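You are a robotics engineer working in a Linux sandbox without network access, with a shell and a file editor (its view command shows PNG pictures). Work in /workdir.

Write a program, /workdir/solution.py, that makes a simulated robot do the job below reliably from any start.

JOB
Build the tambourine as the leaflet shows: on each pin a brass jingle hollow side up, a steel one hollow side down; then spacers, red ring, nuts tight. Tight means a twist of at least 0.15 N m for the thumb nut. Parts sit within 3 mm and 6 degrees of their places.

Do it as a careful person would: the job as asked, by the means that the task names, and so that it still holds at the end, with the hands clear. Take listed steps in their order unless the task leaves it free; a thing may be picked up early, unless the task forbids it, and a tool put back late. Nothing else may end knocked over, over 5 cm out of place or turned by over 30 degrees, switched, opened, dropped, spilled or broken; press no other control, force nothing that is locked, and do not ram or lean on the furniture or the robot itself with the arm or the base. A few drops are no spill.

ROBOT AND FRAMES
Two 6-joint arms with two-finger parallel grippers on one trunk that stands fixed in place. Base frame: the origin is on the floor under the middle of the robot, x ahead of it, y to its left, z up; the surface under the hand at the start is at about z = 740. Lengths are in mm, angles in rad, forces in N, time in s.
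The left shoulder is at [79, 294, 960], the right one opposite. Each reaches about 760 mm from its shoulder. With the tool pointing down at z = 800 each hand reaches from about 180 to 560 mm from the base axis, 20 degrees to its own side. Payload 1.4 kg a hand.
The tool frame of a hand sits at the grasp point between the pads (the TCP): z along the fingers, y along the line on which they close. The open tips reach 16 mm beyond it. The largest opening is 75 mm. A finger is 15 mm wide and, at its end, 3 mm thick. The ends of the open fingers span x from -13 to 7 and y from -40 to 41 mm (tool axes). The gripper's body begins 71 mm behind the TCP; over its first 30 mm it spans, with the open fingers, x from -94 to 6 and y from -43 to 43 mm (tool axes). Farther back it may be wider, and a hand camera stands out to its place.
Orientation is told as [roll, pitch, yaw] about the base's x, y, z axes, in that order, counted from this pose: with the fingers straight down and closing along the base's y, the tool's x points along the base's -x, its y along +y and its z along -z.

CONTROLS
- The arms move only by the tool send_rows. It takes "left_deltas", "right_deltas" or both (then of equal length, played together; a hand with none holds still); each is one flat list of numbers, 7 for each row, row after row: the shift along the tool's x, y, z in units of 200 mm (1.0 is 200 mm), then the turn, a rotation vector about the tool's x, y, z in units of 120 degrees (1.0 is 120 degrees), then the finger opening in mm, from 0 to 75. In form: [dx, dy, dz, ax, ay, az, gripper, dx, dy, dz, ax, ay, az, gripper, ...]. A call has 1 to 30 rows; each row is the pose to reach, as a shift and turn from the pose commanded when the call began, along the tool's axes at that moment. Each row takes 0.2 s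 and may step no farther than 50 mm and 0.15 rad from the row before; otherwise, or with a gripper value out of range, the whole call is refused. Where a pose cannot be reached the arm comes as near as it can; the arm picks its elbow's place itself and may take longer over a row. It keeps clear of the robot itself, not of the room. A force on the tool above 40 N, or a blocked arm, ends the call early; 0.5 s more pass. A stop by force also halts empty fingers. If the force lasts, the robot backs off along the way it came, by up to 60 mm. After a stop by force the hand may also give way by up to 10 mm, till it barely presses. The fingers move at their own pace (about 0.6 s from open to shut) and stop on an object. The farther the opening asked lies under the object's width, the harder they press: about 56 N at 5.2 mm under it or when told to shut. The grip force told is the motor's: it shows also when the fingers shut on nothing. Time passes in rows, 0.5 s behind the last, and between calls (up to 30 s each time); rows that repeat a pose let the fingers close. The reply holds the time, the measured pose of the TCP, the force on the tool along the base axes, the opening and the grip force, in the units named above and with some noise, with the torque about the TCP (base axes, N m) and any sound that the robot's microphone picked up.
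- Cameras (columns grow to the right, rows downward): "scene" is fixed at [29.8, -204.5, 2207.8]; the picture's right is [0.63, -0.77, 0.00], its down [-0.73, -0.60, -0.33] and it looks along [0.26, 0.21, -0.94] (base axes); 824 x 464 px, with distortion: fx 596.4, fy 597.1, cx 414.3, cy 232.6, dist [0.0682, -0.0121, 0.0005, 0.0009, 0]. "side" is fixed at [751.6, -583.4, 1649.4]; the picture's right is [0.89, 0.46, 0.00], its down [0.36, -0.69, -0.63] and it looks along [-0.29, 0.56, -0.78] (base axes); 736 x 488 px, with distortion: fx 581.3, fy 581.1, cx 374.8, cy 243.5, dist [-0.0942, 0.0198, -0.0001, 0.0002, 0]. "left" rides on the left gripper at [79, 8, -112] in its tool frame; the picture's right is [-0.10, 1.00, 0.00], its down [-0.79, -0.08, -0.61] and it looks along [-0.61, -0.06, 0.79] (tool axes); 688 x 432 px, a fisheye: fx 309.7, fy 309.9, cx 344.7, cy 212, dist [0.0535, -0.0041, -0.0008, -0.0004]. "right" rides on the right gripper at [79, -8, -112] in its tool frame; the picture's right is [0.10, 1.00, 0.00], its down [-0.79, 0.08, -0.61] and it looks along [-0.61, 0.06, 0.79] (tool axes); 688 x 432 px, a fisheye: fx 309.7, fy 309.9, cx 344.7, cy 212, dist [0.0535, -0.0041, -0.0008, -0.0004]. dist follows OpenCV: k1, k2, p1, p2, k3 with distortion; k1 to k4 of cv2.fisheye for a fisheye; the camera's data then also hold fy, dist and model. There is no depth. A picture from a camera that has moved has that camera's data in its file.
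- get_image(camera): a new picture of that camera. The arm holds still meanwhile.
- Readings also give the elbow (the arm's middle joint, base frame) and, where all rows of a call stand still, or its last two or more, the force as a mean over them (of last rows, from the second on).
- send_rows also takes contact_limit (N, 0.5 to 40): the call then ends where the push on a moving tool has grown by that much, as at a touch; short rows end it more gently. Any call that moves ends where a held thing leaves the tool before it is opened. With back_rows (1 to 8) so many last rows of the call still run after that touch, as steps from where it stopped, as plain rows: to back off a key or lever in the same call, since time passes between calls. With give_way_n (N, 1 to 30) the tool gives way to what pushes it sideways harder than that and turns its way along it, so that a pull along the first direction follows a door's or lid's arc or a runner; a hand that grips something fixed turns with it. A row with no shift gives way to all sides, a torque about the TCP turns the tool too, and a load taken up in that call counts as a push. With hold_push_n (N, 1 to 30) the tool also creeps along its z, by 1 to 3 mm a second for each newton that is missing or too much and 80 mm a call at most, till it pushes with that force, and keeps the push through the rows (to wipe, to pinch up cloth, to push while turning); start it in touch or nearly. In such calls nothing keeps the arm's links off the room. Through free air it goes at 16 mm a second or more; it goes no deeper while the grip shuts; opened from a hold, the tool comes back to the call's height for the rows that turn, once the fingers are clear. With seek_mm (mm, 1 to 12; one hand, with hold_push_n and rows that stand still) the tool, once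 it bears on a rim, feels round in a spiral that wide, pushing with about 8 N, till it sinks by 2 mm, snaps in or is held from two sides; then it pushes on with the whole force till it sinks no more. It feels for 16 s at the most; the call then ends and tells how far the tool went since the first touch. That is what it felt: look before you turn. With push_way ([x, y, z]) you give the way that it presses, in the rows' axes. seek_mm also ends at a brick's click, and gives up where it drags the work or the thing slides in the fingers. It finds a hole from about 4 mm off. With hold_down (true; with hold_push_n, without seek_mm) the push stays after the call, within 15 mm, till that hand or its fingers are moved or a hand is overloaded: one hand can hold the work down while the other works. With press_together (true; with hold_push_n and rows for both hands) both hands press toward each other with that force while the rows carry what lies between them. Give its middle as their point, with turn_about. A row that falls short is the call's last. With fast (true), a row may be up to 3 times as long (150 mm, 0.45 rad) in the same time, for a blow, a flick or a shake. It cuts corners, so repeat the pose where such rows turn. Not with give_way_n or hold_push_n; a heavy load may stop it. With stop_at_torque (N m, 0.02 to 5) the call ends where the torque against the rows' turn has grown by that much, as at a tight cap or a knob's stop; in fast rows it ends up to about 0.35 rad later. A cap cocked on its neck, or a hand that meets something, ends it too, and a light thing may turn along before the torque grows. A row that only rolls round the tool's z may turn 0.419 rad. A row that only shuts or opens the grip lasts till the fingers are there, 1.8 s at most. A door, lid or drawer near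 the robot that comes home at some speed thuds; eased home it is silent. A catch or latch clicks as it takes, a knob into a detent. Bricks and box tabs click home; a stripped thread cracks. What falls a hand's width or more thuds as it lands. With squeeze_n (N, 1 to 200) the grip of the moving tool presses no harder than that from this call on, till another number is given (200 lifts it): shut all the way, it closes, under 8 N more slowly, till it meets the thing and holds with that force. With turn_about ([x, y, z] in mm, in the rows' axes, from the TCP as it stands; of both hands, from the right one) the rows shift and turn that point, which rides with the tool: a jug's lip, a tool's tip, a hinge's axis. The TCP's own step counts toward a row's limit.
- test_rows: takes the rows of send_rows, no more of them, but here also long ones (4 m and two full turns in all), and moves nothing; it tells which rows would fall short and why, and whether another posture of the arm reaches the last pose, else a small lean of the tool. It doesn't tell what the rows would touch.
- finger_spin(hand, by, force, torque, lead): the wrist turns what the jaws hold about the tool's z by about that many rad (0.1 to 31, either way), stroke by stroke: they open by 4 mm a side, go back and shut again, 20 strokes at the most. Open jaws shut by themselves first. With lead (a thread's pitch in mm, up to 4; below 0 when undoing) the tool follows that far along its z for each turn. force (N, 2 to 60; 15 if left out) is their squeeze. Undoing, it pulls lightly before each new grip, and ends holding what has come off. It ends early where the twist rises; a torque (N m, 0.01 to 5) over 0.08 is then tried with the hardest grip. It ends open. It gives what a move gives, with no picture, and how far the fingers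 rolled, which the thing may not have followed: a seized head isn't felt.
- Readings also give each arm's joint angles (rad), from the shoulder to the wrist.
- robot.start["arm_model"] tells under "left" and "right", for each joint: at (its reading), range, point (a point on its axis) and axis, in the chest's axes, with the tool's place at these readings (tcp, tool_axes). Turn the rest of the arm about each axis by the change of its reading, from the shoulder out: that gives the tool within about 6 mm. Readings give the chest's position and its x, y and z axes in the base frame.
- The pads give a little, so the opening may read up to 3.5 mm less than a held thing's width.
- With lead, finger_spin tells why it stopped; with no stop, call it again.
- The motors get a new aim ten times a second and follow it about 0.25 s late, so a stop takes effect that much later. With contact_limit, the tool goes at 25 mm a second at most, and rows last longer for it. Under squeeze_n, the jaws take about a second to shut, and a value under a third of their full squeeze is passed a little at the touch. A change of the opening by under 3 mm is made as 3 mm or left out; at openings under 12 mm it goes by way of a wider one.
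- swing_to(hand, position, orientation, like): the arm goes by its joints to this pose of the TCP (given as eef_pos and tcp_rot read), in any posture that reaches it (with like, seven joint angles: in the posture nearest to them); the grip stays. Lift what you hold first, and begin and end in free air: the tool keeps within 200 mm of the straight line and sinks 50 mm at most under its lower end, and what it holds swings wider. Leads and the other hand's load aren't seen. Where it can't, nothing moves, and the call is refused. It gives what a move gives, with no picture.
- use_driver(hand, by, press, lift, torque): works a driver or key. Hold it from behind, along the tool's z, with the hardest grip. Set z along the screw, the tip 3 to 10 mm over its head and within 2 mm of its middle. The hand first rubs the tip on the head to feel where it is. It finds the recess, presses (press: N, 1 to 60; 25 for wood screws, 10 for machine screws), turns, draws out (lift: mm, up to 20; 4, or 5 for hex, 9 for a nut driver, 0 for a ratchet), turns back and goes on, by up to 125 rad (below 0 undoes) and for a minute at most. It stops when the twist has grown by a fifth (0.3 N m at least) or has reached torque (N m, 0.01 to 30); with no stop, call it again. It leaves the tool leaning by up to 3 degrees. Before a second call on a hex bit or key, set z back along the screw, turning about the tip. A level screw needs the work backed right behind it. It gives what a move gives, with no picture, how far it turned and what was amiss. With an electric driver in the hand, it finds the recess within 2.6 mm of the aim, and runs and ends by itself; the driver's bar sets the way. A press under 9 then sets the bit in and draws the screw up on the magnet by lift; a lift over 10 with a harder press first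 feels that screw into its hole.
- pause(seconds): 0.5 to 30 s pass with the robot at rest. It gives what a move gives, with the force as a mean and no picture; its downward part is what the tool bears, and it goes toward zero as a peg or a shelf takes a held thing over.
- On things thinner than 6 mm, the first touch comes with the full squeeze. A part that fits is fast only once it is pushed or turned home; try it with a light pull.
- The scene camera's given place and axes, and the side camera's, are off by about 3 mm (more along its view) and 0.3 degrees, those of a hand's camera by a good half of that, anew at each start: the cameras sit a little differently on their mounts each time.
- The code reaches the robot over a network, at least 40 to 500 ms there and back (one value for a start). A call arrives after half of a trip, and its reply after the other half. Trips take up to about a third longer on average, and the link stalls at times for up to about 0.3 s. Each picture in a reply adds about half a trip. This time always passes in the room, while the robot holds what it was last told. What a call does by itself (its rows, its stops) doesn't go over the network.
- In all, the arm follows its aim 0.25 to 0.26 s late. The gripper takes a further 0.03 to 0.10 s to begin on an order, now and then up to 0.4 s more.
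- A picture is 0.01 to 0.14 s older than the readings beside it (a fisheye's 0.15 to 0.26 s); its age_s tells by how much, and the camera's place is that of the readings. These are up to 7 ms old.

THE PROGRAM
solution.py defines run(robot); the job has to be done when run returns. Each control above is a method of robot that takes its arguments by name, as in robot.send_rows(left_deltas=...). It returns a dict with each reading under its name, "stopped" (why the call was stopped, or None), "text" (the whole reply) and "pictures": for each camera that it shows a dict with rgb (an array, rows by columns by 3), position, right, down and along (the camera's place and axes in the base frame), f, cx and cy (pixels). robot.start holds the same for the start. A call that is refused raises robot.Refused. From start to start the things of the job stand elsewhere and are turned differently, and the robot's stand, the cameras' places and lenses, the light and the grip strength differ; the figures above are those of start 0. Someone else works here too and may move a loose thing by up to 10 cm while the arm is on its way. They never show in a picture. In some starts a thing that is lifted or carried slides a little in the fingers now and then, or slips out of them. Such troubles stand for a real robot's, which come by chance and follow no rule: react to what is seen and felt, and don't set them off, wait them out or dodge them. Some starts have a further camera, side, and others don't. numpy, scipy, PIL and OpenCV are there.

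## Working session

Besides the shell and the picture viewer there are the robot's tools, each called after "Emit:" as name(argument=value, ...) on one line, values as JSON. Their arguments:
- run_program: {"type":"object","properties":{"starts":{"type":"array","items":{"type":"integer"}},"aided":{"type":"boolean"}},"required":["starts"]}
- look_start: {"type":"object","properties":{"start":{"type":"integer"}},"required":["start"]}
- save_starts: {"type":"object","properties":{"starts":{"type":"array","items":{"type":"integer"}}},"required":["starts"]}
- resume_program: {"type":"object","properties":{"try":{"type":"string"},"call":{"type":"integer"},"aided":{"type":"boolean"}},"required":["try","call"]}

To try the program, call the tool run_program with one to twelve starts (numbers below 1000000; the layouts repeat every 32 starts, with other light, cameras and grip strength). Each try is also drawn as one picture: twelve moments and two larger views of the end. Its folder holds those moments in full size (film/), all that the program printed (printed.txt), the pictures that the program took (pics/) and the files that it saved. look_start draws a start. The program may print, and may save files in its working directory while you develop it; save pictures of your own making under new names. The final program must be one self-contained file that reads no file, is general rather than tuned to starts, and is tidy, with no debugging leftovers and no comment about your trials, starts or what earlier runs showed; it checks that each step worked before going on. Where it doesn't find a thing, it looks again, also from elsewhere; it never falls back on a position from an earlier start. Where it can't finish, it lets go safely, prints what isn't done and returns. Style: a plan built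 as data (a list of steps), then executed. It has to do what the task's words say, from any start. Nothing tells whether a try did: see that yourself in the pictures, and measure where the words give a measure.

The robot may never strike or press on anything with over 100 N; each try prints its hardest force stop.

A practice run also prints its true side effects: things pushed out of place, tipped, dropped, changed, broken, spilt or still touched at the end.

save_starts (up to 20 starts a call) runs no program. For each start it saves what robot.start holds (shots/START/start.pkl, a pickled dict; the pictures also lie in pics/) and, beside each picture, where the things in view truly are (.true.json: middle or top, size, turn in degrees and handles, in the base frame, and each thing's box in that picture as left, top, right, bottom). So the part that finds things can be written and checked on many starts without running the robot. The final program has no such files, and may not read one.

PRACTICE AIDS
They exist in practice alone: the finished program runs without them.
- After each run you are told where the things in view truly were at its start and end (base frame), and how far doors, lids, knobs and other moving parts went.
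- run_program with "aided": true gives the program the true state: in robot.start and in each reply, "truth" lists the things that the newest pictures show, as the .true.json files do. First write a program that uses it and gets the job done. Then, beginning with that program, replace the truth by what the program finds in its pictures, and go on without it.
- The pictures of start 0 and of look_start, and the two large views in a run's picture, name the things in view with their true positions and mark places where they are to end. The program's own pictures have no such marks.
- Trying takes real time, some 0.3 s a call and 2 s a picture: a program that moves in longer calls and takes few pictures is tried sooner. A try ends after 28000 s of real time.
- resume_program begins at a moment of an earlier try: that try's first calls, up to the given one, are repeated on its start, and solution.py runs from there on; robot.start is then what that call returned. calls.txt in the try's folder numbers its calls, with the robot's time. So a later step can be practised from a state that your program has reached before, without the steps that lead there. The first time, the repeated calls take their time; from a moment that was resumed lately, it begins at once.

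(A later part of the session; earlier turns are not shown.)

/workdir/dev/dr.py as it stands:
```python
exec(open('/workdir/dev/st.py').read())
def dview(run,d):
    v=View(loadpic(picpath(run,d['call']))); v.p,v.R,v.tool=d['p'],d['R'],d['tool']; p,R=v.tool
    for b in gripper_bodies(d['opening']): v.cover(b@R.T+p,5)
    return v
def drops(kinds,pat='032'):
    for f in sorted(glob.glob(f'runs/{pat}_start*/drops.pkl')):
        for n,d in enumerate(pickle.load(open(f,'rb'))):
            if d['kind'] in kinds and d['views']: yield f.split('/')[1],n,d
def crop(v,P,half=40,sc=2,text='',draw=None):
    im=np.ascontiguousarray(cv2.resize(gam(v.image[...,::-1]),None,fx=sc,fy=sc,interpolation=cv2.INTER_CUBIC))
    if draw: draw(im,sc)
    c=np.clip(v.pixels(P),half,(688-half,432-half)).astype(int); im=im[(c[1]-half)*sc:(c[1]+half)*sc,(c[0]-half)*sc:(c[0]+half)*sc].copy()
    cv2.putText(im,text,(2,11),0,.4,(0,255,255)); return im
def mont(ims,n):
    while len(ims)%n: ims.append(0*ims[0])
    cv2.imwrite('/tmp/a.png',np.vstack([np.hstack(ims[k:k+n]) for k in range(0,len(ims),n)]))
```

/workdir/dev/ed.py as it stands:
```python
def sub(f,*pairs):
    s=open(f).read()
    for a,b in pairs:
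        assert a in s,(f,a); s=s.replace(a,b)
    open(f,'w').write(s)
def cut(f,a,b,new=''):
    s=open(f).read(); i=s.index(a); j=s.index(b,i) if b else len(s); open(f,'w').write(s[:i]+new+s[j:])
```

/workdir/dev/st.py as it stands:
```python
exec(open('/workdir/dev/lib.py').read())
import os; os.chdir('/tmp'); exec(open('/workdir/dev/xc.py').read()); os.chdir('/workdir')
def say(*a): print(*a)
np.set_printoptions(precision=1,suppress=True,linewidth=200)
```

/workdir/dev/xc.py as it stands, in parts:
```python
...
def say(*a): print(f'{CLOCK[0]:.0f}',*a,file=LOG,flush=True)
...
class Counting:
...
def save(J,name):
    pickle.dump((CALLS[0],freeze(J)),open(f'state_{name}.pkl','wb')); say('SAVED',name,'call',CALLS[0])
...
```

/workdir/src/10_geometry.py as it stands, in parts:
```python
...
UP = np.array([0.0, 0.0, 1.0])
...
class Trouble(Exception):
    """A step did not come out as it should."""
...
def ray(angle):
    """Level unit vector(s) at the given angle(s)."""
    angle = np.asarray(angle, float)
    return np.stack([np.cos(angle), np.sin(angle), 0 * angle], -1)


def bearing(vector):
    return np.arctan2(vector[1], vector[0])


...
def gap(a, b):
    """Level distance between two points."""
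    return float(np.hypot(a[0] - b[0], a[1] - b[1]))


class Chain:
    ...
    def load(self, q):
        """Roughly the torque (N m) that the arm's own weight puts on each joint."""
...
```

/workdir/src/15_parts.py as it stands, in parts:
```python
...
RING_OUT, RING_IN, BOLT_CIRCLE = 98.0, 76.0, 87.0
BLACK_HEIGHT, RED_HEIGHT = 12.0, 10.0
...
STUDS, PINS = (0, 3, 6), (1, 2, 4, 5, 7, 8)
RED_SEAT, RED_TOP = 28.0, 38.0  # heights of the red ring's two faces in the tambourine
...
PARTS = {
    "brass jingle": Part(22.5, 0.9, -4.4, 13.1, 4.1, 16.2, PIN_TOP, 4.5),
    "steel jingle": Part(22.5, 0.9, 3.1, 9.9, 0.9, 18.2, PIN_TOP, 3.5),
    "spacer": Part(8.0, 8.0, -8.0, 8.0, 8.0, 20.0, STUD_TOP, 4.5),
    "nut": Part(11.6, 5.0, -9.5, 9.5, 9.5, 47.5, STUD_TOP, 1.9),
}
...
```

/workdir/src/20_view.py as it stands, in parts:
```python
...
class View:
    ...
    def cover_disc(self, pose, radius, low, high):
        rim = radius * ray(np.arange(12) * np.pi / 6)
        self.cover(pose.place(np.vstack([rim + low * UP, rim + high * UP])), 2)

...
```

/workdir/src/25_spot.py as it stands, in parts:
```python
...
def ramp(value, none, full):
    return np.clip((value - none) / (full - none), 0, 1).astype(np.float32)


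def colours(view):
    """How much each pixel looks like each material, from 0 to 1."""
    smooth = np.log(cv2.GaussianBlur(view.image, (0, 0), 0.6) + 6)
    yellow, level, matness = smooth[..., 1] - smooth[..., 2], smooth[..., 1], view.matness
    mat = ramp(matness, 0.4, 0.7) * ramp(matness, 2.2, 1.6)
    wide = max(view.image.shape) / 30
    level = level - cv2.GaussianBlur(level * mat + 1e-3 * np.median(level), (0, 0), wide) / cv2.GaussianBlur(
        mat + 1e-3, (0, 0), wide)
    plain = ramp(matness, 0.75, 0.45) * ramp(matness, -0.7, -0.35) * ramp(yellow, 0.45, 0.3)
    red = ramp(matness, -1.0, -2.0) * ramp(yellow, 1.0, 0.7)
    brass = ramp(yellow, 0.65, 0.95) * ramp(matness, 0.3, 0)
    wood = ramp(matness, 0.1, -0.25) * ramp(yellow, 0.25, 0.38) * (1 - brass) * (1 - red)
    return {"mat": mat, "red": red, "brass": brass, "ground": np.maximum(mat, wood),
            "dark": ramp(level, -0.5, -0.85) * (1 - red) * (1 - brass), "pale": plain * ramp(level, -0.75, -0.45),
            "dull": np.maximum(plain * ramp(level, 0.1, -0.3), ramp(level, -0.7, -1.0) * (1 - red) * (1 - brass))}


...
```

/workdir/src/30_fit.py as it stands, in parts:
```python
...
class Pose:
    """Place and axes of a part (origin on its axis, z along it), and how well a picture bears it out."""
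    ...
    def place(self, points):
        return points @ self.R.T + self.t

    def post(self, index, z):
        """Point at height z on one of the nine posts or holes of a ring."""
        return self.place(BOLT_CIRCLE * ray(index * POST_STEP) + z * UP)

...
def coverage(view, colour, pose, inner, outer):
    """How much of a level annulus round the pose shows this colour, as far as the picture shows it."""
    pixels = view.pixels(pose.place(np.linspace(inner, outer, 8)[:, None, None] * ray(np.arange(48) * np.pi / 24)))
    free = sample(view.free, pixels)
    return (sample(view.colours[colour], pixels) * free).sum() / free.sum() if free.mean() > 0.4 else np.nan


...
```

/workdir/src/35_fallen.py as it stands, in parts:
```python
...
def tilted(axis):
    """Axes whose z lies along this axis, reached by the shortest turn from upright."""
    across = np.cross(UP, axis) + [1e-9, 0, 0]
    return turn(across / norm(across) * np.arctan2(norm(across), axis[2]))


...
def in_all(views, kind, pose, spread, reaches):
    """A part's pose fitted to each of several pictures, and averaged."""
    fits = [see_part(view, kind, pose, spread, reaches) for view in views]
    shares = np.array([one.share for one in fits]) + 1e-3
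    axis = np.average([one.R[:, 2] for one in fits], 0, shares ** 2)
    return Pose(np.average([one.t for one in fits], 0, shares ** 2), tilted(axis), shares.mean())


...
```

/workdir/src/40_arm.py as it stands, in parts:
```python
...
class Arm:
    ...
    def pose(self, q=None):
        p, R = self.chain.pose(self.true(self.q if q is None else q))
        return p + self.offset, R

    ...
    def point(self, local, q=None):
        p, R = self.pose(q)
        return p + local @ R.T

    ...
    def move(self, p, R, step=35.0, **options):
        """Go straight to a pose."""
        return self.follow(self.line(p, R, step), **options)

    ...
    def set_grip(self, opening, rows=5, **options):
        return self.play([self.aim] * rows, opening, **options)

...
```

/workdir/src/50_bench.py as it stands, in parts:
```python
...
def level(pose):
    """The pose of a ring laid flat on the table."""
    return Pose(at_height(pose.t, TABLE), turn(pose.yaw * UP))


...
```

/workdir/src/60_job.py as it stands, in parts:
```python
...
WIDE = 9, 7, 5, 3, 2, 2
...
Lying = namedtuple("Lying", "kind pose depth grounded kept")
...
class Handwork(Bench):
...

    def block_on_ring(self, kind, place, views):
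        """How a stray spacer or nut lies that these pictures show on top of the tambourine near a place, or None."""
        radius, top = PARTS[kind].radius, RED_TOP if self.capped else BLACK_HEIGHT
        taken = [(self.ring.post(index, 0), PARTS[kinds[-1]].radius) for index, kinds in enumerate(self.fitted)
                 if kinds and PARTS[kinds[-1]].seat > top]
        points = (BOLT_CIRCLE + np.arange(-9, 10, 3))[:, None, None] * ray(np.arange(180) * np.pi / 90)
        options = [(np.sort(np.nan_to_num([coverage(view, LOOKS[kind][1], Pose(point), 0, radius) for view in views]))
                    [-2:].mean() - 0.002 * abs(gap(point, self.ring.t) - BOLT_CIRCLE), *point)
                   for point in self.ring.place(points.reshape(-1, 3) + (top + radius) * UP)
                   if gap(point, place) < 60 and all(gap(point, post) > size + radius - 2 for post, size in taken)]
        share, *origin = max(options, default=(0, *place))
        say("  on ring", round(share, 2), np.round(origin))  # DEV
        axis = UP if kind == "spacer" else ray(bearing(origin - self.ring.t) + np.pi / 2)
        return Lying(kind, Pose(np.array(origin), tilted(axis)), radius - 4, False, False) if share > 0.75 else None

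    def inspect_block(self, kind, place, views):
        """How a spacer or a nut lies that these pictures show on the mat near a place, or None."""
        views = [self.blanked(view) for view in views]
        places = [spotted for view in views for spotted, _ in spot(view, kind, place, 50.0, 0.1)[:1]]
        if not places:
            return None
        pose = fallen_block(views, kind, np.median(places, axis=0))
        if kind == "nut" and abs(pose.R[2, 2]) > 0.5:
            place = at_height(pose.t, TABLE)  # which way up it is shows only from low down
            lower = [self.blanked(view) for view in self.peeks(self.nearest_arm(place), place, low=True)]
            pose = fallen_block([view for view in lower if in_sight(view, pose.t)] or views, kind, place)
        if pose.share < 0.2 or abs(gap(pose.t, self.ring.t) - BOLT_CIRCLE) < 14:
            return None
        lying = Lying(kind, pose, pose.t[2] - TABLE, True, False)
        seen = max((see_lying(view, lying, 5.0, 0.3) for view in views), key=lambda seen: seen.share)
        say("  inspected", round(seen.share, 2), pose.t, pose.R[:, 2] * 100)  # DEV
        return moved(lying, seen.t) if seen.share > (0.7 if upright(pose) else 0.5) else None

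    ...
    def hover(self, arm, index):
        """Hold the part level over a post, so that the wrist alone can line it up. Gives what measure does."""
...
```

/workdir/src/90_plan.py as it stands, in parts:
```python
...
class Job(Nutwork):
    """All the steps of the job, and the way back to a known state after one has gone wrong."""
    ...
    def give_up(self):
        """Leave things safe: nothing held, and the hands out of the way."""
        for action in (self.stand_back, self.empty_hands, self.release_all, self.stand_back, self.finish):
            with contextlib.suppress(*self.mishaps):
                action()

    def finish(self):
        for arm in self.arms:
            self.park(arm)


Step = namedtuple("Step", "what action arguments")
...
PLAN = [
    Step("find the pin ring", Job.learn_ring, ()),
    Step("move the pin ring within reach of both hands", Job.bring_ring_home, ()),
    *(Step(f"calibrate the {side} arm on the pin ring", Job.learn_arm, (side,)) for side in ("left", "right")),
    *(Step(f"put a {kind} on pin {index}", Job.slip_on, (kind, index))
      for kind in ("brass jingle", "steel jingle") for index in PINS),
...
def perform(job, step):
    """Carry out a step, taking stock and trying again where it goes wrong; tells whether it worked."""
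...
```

View /tmp/a.png

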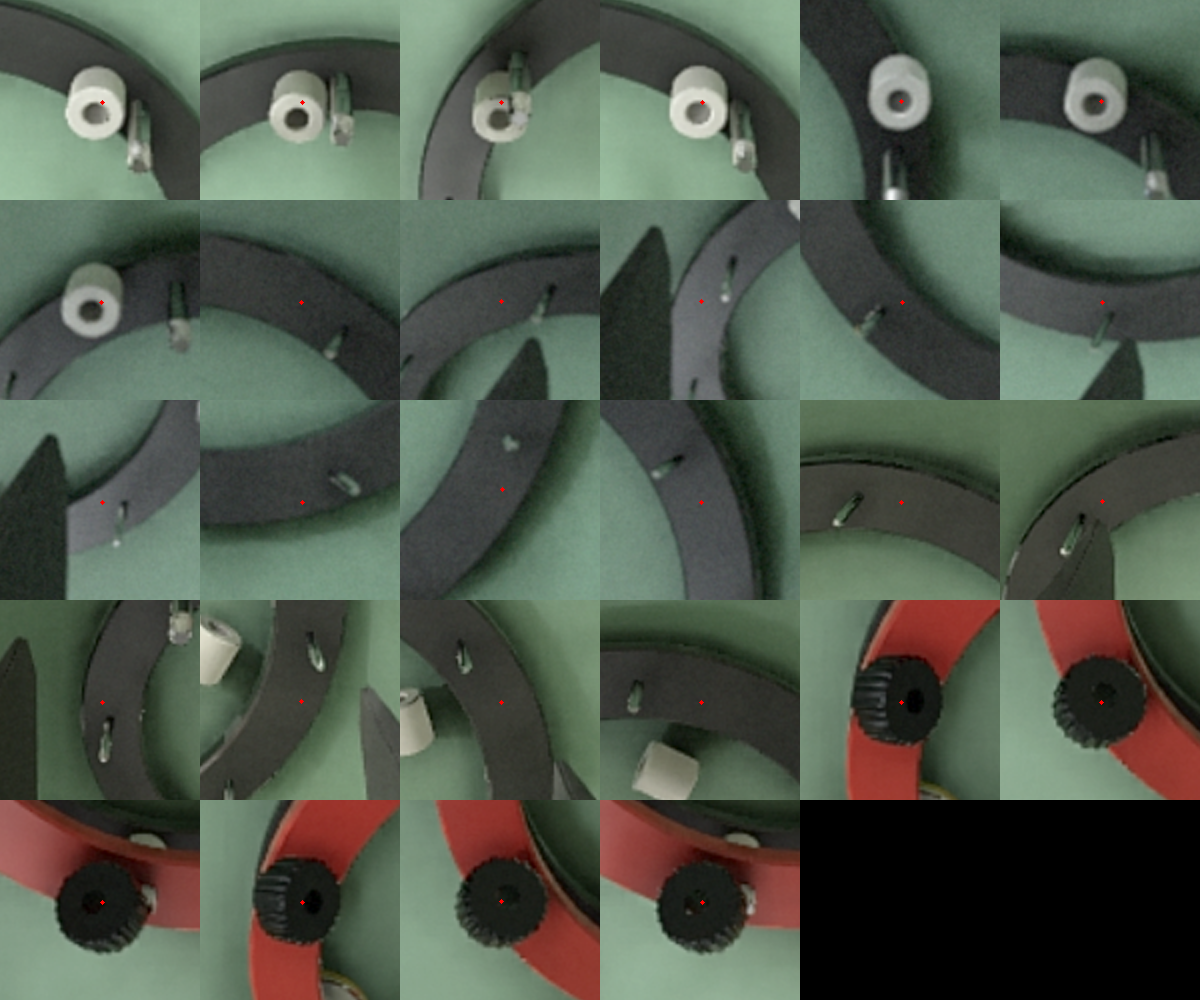

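```bash
cd /workdir; python - <<'E'
exec(open('/workdir/dev/ed.py').read())
sub('src/25_spot.py',
("""    return {"mat": mat, "red": red, "brass": brass, "ground": np.maximum(mat, wood),
""","""    return {"mat": mat, "red": red, "brass": brass, "ground": np.maximum(mat, wood),
            "white": plain * ramp(level, -0.4, -0.15),
"""))
cut('src/60_job.py','    def block_on_ring(','    def inspect_block(','''    def block_on_ring(self, kind, place, views):
        """How a stray spacer or nut lies that these pictures show on top of the tambourine near a place, or None."""
        radius, (top, colour) = PARTS[kind].radius, (RED_TOP, "dark") if self.capped else (BLACK_HEIGHT, "white")
        taken = [(self.ring.post(index, 0), PARTS[kinds[-1]].radius) for index, kinds in enumerate(self.fitted)
                 if kinds and PARTS[kinds[-1]].seat > top]

        def share(point):
            if gap(point, place) > 60 or any(gap(point, post) < size + radius - 2 for post, size in taken):
                return 0.0
            shares = np.nan_to_num([coverage(view, colour, Pose(point), 3, radius) for view in views])
            return (np.median(shares) + shares.mean()) / 2

        points = (BOLT_CIRCLE + np.arange(-9, 10, 2))[:, None, None] * ray(np.arange(270) * np.pi / 135)
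        origin = max(self.ring.place(points.reshape(-1, 3) + (top + radius) * UP), key=share)
        say("  on ring", round(share(origin), 2), np.round(origin))  # DEV
        axis = UP if kind == "spacer" else ray(bearing(origin - self.ring.t) + np.pi / 2)
        return Lying(kind, Pose(origin, tilted(axis)), radius - 4, False, False) if share(origin) > 0.65 else None

''')
E
python /tmp/t5.py | grep -v "  lying\|    ring"
cat > /tmp/t6.py <<'E'
exec(open('/workdir/dev/dr.py').read())
# false alarms with jingles on: pictures taken while spacers were threaded
for run in sorted(glob.glob('runs/046_start*')):
    run=run.split('/')[1]
    R=[d for d in pickle.load(open(f'runs/{run}/records.pkl','rb')) if d.get('kind')=='spacer']
    J=load(None,f'runs/{run}/state_16.pkl')
    for idx in STUDS:
        d=[d for d in R if d['index']==idx][:1]
        if not d: continue
        d=d[0]; v=dview(run,d); J.fitted=d['fitted']; J.ring=level(Pose(d['ring']['t'],d['ring']['R'])); v.cover_disc(Pose(d['seen']['t']),9,-9,9)
        print(run,idx,end=''); J.block_on_ring('spacer',J.ring.post(idx,0),[v])
E
python /tmp/t6.py | awk '{print $5}' | tr '\n' ' '
```

```text
  on ring 0.83 [279.  91. 760.]
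047_start9 166 3 [283.9 105.1 740. ] [279.2  90.6 760. ] 0.2
    GRASP left None 1 lean 0.00 axis [   0.    0. -100.] foul 0.2 0.1
    GRASP left 3 1 lean 0.00 axis [   0.    0. -100.] foul 0.2 0.1
    GRASP right None 3 lean 0.00 axis [  -0.    0. -100.] foul 0.8 0.2
    GRASP right 3 3 lean 0.00 axis [  -0.    0. -100.] foul 0.8 0.2
  on ring 0.96 [280.  90. 760.]
047_start9 199 1 [280.2  96.5 740. ] [280.2  90.4 760. ] 0.1
    GRASP left None 1 lean 0.00 axis [   0.   -0. -100.] foul -1.6 0.1
    GRASP left 3 1 lean 0.00 axis [   0.   -0. -100.] foul -1.6 0.1
    GRASP right None 7 lean 0.00 axis [  -0.    0. -100.] foul 1.1 0.3
    GRASP right 3 7 lean 0.00 axis [  -0.    0. -100.] foul 1.1 0.4
  on ring 0.94 [279. 242. 760.]
047_start29 187 3 [291.  245.4 740. ] [279.3 242.2 760. ] 0.2
    GRASP left None 1 lean 0.00 axis [  -0.    0. -100.] foul 0.1 0.1
    GRASP left 3 1 lean 0.00 axis [  -0.    0. -100.] foul 0.1 0.1
    GRASP right None 139 lean 0.54 axis [-51.4   0.  -85.8] foul 4.9 0.8
  on ring 0.34 [438. 190. 760.]
047_start29 198 3 [454. 188. 740.] None 0.2
  on ring 0.93 [278. 241. 760.]
047_start29 219 3 [275.3 247.6 740. ] [277.8 241.  760. ] 0.2
    GRASP left None 1 lean 0.00 axis [  -0.    0. -100.] foul 0.3 0.1
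    GRASP left 3 1 lean 0.00 axis [  -0.    0. -100.] foul 0.3 0.1
    GRASP right None 130 lean 0.54 axis [-51.4   0.  -85.8] foul 4.6 0.9
  on ring 0.28 [418. 144. 760.]
047_start29 65 3 [435.2 201.2 740. ] None 0.2
  block [137.5 135.5 150.5   0. ]
  inspected 1.0 [467.1 228.5 748. ] [100.  -0.   0.]
    GRASP left None 100 lean 0.48 axis [-88.7  -1.9  46.2] foul 2.7 0.5
    GRASP right None 285 lean 0.96 axis [-35.1 -79.1  50.1] foul 5.8 0.3
  on ring 0.35 [437. 190. 760.]
047_start29 76 3 [468. 228. 740.] None 0.2
  block [131.8 129.8 145.3   0. ]
  inspected 1.0 [467.6 228.1 748. ] [100.  -0.   0.]
    GRASP left None 128 lean 0.48 axis [-88.7  -2.5  46.2] foul 3.6 0.4
    GRASP right None 370 lean 0.84 axis [-40.8 -79.2  45.5] foul 7.2 0.3
  on ring 0.28 [276. 109. 760.]
047_start0 152 3 [274.5 119.1 740. ] None 0.2
  block [6.7 4.7 6.3 0. ]
  on ring 0.23 [280. 118. 760.]
047_start0 163 3 [340. 112. 740.] None 0.3
  block [136.2 134.2 151.4   0. ]
  inspected 0.97 [338.8 111.9 748. ] [ 94.  -34.2   0. ]
    GRASP left None 81 lean 0.00 axis [-12.5  99.2  -0. ] foul -0.3 0.4
    GRASP right None 88 lean 0.24 axis [ 33.7 -93.8  -8.3] foul -0.3 0.4
  on ring 0.21 [429.  46. 760.]
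047_start17 104 3 [426.2  56.3 740. ] None 0.2
  block [3.8 1.8 3.9 0. ]
  on ring 0.0 [416.  55. 760.]
047_start17 115 3 [358.  46. 740.] None 0.1
  block [105.9 103.9  93.7   0. ]
  inspected 1.0 [357.5  45.7 748. ] [  0.  -0. 100.]
    GRASP left None 0 lean 0.00 axis [   0.    0. -100.] foul -8.2 0.1
    GRASP left 3 0 lean 0.00 axis [   0.    0. -100.] foul -8.2 0.1
    GRASP right None 0 lean 0.00 axis [  -0.    0. -100.] foul -10.8 0.1
    GRASP right 3 0 lean 0.00 axis [  -0.    0. -100.] foul -10.8 0.2
  on ring 0.96 [297.  43. 790.]
046_start154 837 3 [307.  40. 740.] [297.   43.3 789.6] 0.2
    GRASP left None 52 lean 0.00 axis [-99.9  -5.3  -0. ] foul -2.5 0.4
    GRASP right None 24 lean 0.60 axis [-82.5  -4.4 -56.4] foul -2.3 0.3
  on ring 0.96 [297.  43. 790.]
046_start154 846 3 [296.  42. 740.] [296.6  43.4 789.6] 0.3
    GRASP left None 52 lean 0.00 axis [-99.9  -5.   -0. ] foul -2.4 0.4
    GRASP right None 24 lean 0.60 axis [-82.5  -4.3 -56.4] foul -2.3 0.4
  on ring 0.22 [289.  34. 790.]
046_start154 864 3 [308.6  39.3 740. ] None 0.3
  block [32.8 32.  35.2 32.4]
  inspected 1.0 [295.5  18.1 751.6] [-50.  -86.6  -0. ]
    GRASP left None 70 lean 0.00 axis [-100.    -1.8    0. ] foul 1.9 0.4
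    GRASP right None 61 lean 0.72 axis [ 74.9   8.5 -65.7] foul 2.3 0.5
0.9 0.76 0.3 0.87 1.0 0.35 1.0 0.81 0.23 1.0 0.95 0.44 0.84 0.82 0.33 0.91 0.67 0.34 1.0 0.59 0.28 1.0 0.79 0.37 0.98 0.29 0.4 0.99 0.77 0.43 0.98 0.68 0.3 0.99 0.79 0.27 
```

```bash
cd /workdir; cat > /tmp/t6.py <<'E'
exec(open('/workdir/dev/dr.py').read())
ims=[]
for run in sorted(glob.glob('runs/046_start*'))[:6]:
    run=run.split('/')[1]
    R=[d for d in pickle.load(open(f'runs/{run}/records.pkl','rb')) if d.get('kind')=='spacer']
    J=load(None,f'runs/{run}/state_16.pkl')
    for idx in STUDS:
        d=[d for d in R if d['index']==idx][:1]
        if not d: continue
        d=d[0]; v=dview(run,d); J.fitted=d['fitted']; J.ring=level(Pose(d['ring']['t'],d['ring']['R'])); v.cover_disc(Pose(d['seen']['t']),9,-9,9)
        l=J.block_on_ring('spacer',J.ring.post(idx,0),[v])
        if l: ims.append(crop(v,l.pose.t,50,2,'',lambda im,sc: dot(im,v,l.pose.t+8*ray(np.arange(12)*.52),sc,(0,0,255),1)))
mont(ims,6)
E
python /tmp/t6.py >/dev/null
```

```text
(no output)
```

View /tmp/a.png

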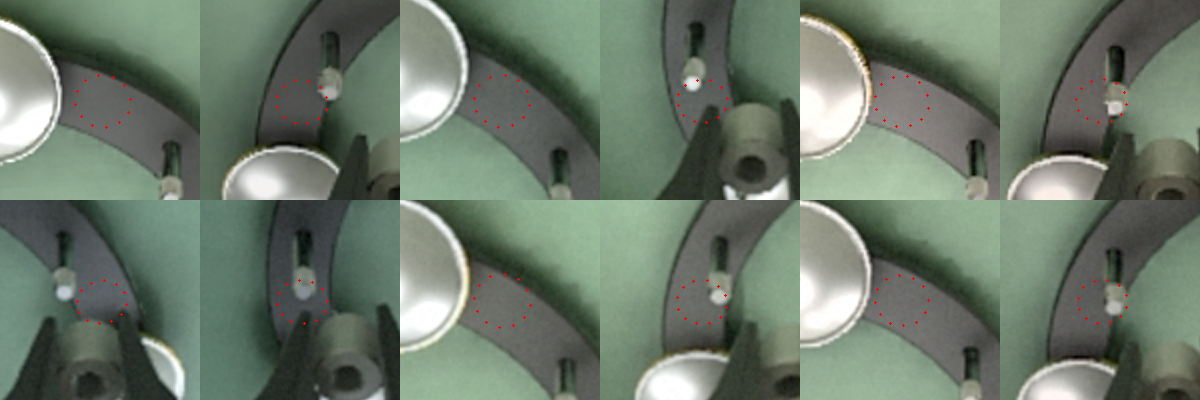

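```bash
cd /workdir; python - <<'E'
exec(open('/workdir/dev/ed.py').read())
cut('src/60_job.py','        axis = UP if kind == "spacer" else','    def inspect_block(','''        if share(origin) < 0.65:
            return None
        if kind == "nut":
            pose = Pose(origin, tilted(ray(bearing(origin - self.ring.t) + np.pi / 2)), 1.0)
        else:  # the black ring's sheen is white too, but lacks the outline
            pose = in_all(views, kind, Pose(origin), [0.01, 0.01, 0.01, 3, 3, 0.5], WIDE)
        say("  on ring", round(pose.share, 2), pose.t)  # DEV
        return Lying(kind, pose, radius - 4, False, False) if pose.share > 0.55 else None

''')
E
python /tmp/t5.py | grep "on ring" | tr '\n' ';'; echo; cat > /tmp/t6.py <<'E'
exec(open('/workdir/dev/dr.py').read())
for run in sorted(glob.glob('runs/046_start*')):
    run=run.split('/')[1]
    R=[d for d in pickle.load(open(f'runs/{run}/records.pkl','rb')) if d.get('kind')=='spacer']
    J=load(None,f'runs/{run}/state_16.pkl')
    for idx in STUDS:
        d=[d for d in R if d['index']==idx][:1]
        if not d: continue
        d=d[0]; v=dview(run,d); J.fitted=d['fitted']; J.ring=level(Pose(d['ring']['t'],d['ring']['R'])); v.cover_disc(Pose(d['seen']['t']),9,-9,9)
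        l=J.block_on_ring('spacer',J.ring.post(idx,0),[v]); print('R',l and round(l.pose.share,2))
E
python /tmp/t6.py | grep ^R | tr '\n' ' '
cat > dev/y8.py <<'E'
def run(robot):
    robot=Counting(robot); J=Job(robot); CAP[0]=1300
    seed=int(abs(robot.start['left_eef_pos'][0])*10); rng=np.random.default_rng(seed)
    which=open('/workdir/dev/from.txt').read().split()
    done={(k,i) for k in ('spacer','nut') for i in STUDS if k not in which}
    thread=Job.thread
    def dropping(self,arm,index):
        kind=arm.held[0]
        if (kind,index) in done: return thread(self,arm,index)
        done.add((kind,index)); mouth,tip,_=self.hover(arm,index)
        p,R=arm.pose(); off=rng.uniform(6,16)*ray(rng.uniform(0,7))
        arm.move(p+tip-arm.point(mouth)+off+rng.uniform(4,20)*UP,R); say('DROP',kind,index,off)
        arm.set_grip(arm.opening+10); arm.held=None; arm.grip=arm.opening
        raise Trouble('test drop')
    Job.thread=dropping
    if 'both' in which: done={(k,i) for k in ('spacer','nut') for i in STUDS if (k=='nut')==(seed%2==0)}
    steps=PLAN[:3]+PLAN[16:19]
    if ('nut',0) not in done: steps+=PLAN[19:21]+[Step(f'start {i}',Job.start_nut,(i,)) for i in STUDS]
    for n,step in enumerate(steps):
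        save(J,n)
        if not perform(J,step):
            J.give_up(); say('GAVE UP',n); return
    J.finish(); say('DONE')
E
python - <<'E'
import pickle
for s in range(32): print(s,int(abs(pickle.load(open(f'/workdir/shots/{s}/start.pkl','rb'))['left_eef_pos'][0])*10)%2,end='; ')
E
echo both > dev/from.txt; ./build.sh dev/xc.py dev/y8.py
```

```text
  on ring 0.83 [279.  91. 760.];  on ring 0.92 [277.1  93.  760.2];  on ring 0.96 [280.  90. 760.];  on ring 1.0 [276.7  91.9 760.3];  on ring 0.94 [279. 242. 760.];  on ring 1.0 [276.6 242.8 760.4];  on ring 0.34 [438. 190. 760.];  on ring 0.93 [278. 241. 760.];  on ring 1.0 [276.5 242.7 760.5];  on ring 0.28 [418. 144. 760.];  on ring 0.35 [437. 190. 760.];  on ring 0.28 [276. 109. 760.];  on ring 0.23 [280. 118. 760.];  on ring 0.21 [429.  46. 760.];  on ring 0.0 [416.  55. 760.];  on ring 0.96 [297.  43. 790.];  on ring 1.0 [297.   43.3 789.6];  on ring 0.96 [297.  43. 790.];  on ring 1.0 [296.6  43.4 789.6];  on ring 0.22 [289.  34. 790.];
R None R None R None R None R None R None R None R None R None R None R None R None R None R None R None R None R None R None R None R None R None R None R None R None R None R None R None R None R None R None R None R 0.61 R None R None R 0.56 R None 0 1; 1 1; 2 1; 3 0; 4 0; 5 0; 6 0; 7 1; 8 1; 9 0; 10 0; 11 0; 12 1; 13 1; 14 1; 15 1; 16 0; 17 0; 18 0; 19 0; 20 1; 21 1; 22 1; 23 1; 24 1; 25 0; 26 1; 27 0; 28 0; 29 1; 30 0; 31 0; 
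```

```bash
cd /workdir && ls && wc -l src/*.py && cat build.sh final.sh
```

```text
__pycache__
build.sh
dev
final.sh
pics
runs
shots
solution.py
src
start0
   116 src/10_geometry.py
    38 src/15_parts.py
   108 src/20_view.py
    86 src/25_spot.py
   332 src/30_fit.py
   126 src/35_fallen.py
   389 src/40_arm.py
   305 src/50_bench.py
   669 src/60_job.py
   269 src/70_rings.py
   141 src/80_nuts.py
   108 src/90_plan.py
  2687 total
#!/bin/sh
cd /workdir; cat src/*.py "$@" > solution.py; python -m py_compile solution.py
#!/bin/sh
cd /workdir; cat src/*.py | grep -v '# DEV$' > solution.py; python -m py_compile solution.py
```

```bash
cd /workdir && cat src/35_fallen.py
```

```text
# ---------------------------------------------------------------------- telling how a fallen part lies

def tilted(axis):
    """Axes whose z lies along this axis, reached by the shortest turn from upright."""
    across = np.cross(UP, axis) + [1e-9, 0, 0]
    return turn(across / norm(across) * np.arctan2(norm(across), axis[2]))


def on_sight_line(view, point, z):
    """The point at height z that lies behind or before this one in the picture; a level sight line tells little."""
    sight = (point - view.p) / norm(point - view.p)
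    return point + sight * (z - point[2]) * sight[2] / max(sight[2] ** 2, 0.16)


def holeness(view, radius):
    """How much each pixel looks like the middle of a hole with this radius (pixels)."""
    colour, contrast = np.log(cv2.GaussianBlur(view.image, (0, 0), 0.3 * radius) + 20), 0.8
    for step in np.round(1.7 * radius * ray(np.arange(8) * np.pi / 4)[:, :2]).astype(int):
        change = np.roll(colour, step, (0, 1)) - colour
        contrast = np.minimum(contrast, np.maximum(change[..., 0], np.minimum(2 * np.ptp(change, axis=2), 0.2)))
    return (np.sqrt(contrast) * view.free).astype(np.float32)


def small_holes(views, radius, place, reach, count):
    """Holes near a place that all the pictures show, the clearest first; each as a point for every picture."""
    maps = [holeness(view, radius * view.focal[0] / norm(place - view.p)) for view in views]
    grid = np.arange(-reach, reach + 1, 1.5)
    points = place + np.stack(np.meshgrid(grid, grid, np.arange(0, 44, 2.0)), -1).reshape(len(grid), -1, 3)
    score = sum(sample(cv2.GaussianBlur(cv2.dilate(layer, np.ones((5, 5))), (0, 0), 1.5), view.pixels(points))
                for view, layer in zip(views, maps))
    sight = np.mean([(place - view.p) / norm(place - view.p) for view in views], axis=0)
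    patch = np.stack(np.meshgrid(*[np.arange(-2.4, 2.5, 0.3)] * 2, [0]), -1).reshape(1, -1, 3)
    for _ in range(count):
        hole = points[np.unravel_index(score.argmax(), score.shape)]
        score[norm(np.cross(points - hole, sight), axis=2) < 10] = 0
        clear = [sample(layer, view.pixels(hole + patch))[0] for view, layer in zip(views, maps)]
        yield [hole + np.average(patch[0], 0, np.clip(one - 0.85 * one.max(), 1e-9, None)) for one in clear]


def rim_support(view, centres, axes, radius):
    """How well the picture shows edges along circles with these middles and axes."""
    first = np.cross(axes, [0, 1, 0])
    first /= norm(first, axis=1)[:, None]
    angles = np.arange(48)[:, None] * np.pi / 24
    pixels = view.pixels(centres[:, None] + radius * (
        np.cos(angles) * first[:, None] + np.sin(angles) * np.cross(axes, first)[:, None]))
    along = np.roll(pixels, 1, 1) - np.roll(pixels, -1, 1)
    along /= norm(along, axis=2)[..., None]
    right, down = (sample(slope, pixels) for slope in view.slopes)
    across = (norm(right * along[..., 1:] - down * along[..., :1], axis=2)
              - norm(right * along[..., :1] + down * along[..., 1:], axis=2))
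    free = sample(view.free, pixels)
    return (np.tanh(np.maximum(across, 0) / 0.12) * free).sum(1) / np.maximum(free.sum(1), 30)


def jingle_round(views, kind, holes, step):
    """The pose of the jingle that has its hole there: of all tilts and heights, those that its rim bears out."""
    leans = np.stack(np.meshgrid(*[np.arange(-0.7, 0.71, step)] * 2), -1).reshape(-1, 2)
    leans = leans[norm(leans, axis=1) < 0.72]
    axes = np.c_[leans, np.sqrt(1 - (leans ** 2).sum(1))]
    axes, radius, best = np.vstack([axes, -axes]), PARTS[kind].radius, Pose(holes[0])
    for z in np.arange(max(TABLE - 2, holes[0][2] - 10), holes[0][2] + 11, 40 * step):
        centres = [on_sight_line(view, hole, z) - EYES[kind][0] * axes for view, hole in zip(views, holes)]
        support = np.mean([0.7 * rim_support(view, middles, axes, radius)
                           + 0.3 * rim_support(view, middles, axes, radius - 2)
                           for view, middles in zip(views, centres)], axis=0)
        if support.max() > best.share:
            best = Pose(np.mean(centres, axis=0)[support.argmax()], tilted(axes[support.argmax()]), support.max())
    return best


def in_all(views, kind, pose, spread, reaches):
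    """A part's pose fitted to each of several pictures, and averaged."""
    fits = [see_part(view, kind, pose, spread, reaches) for view in views]
    shares = np.array([one.share for one in fits]) + 1e-3
    axis = np.average([one.R[:, 2] for one in fits], 0, shares ** 2)
    return Pose(np.average([one.t for one in fits], 0, shares ** 2), tilted(axis), shares.mean())


def fallen_jingle(views, kind, place, others):
    """The pose of a jingle that lies anyhow near a place and is none of the others, or None."""
    options = []
    for holes in small_holes(views, EYES[kind][1], place, 70, 10):
        brass = any(coverage(view, "brass", Pose(hole), 5, 14) > 0.3 for view, hole in zip(views, holes))
        if brass == (kind == "brass jingle"):
            pose = jingle_round(views, kind, holes, 0.1)
            known = any(gap(pose.t, other) < 12 for other in others)
            options.append((pose.share - gap(pose.t, place) / 400 - 0.4 * known, len(options), holes))
    if not options or max(options)[0] < 0.3:
        return None
    pose = jingle_round(views, kind, max(options)[2], 0.05)
    fitted = in_all(views, kind, pose, [0.02, 0.02, 0.02, 4, 4, 4], (4, 3, 2, 2))
    return fitted if fitted.share > 0.6 else pose


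def silhouette_match(view, kind, pose):
    """How much of the part's colour its silhouette covers, less what else, and where near the pose it does best."""
    rim = ray(np.arange(24) * np.pi / 12)
    middle, size, reach = np.round(view.pixels(pose.t)).astype(int), 44, 24
    shape = np.zeros((2 * size + 1, 2 * size + 1), np.float32)
    for radius, low, high in BODIES[kind]:
        corners = view.pixels(pose.place(np.vstack([radius * rim + low * UP, radius * rim + high * UP])))
        hull = cv2.convexHull(np.round(16 * (corners - middle + size)).astype(np.int32))
        cv2.fillConvexPoly(shape, hull, 1, shift=4)
    evidence = (2 * np.maximum(view.colours[LOOKS[kind][1]], 1 - view.colours["mat"]) - 1) * view.free
    patch = cv2.getRectSubPix(evidence.astype(np.float32), (2 * (size + reach) + 1,) * 2, middle.tolist())
    _, score, _, best = cv2.minMaxLoc(cv2.matchTemplate(patch, shape, cv2.TM_CCORR))
    rates = np.array([view.pixels(pose.t + step) - view.pixels(pose.t) for step in np.eye(3)[:2]]).T
    area = np.pi * (PARTS[kind].radius * view.focal[0] / norm(pose.t - view.p)) ** 2
    return score / area, pose.t + [*np.linalg.solve(rates, np.subtract(best, reach)), 0]


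def fallen_block(views, kind, place):
    """The pose of a spacer or nut that lies anyhow on the mat near a place."""
    part, options = PARTS[kind], []
    level_axes, (tilt, propped) = ray(np.arange(36) * np.pi / 18), NUT_PROPPED
    ways = [(UP, part.fallen), (-UP, part.half)] + [(axis, part.radius) for axis in level_axes]
    ways += [(np.sin(tilt) * axis + np.cos(tilt) * UP, propped) for axis in level_axes if kind == "nut"]
    for axis, height in ways:
        scores, places = zip(*(silhouette_match(view, kind, Pose(place + height * UP, tilted(axis))) for view in views))
        options.append(Pose(np.median(places, axis=0), tilted(axis), np.mean(scores)))
    options[0].share += 0.02  # more parts land upright than not
    say("  block", np.array([options[0].share, options[1].share, max(o.share for o in options[2:38]), max([o.share for o in options[38:]] or [0])]) * 100)  # DEV
    return max(options, key=lambda pose: pose.share)
```

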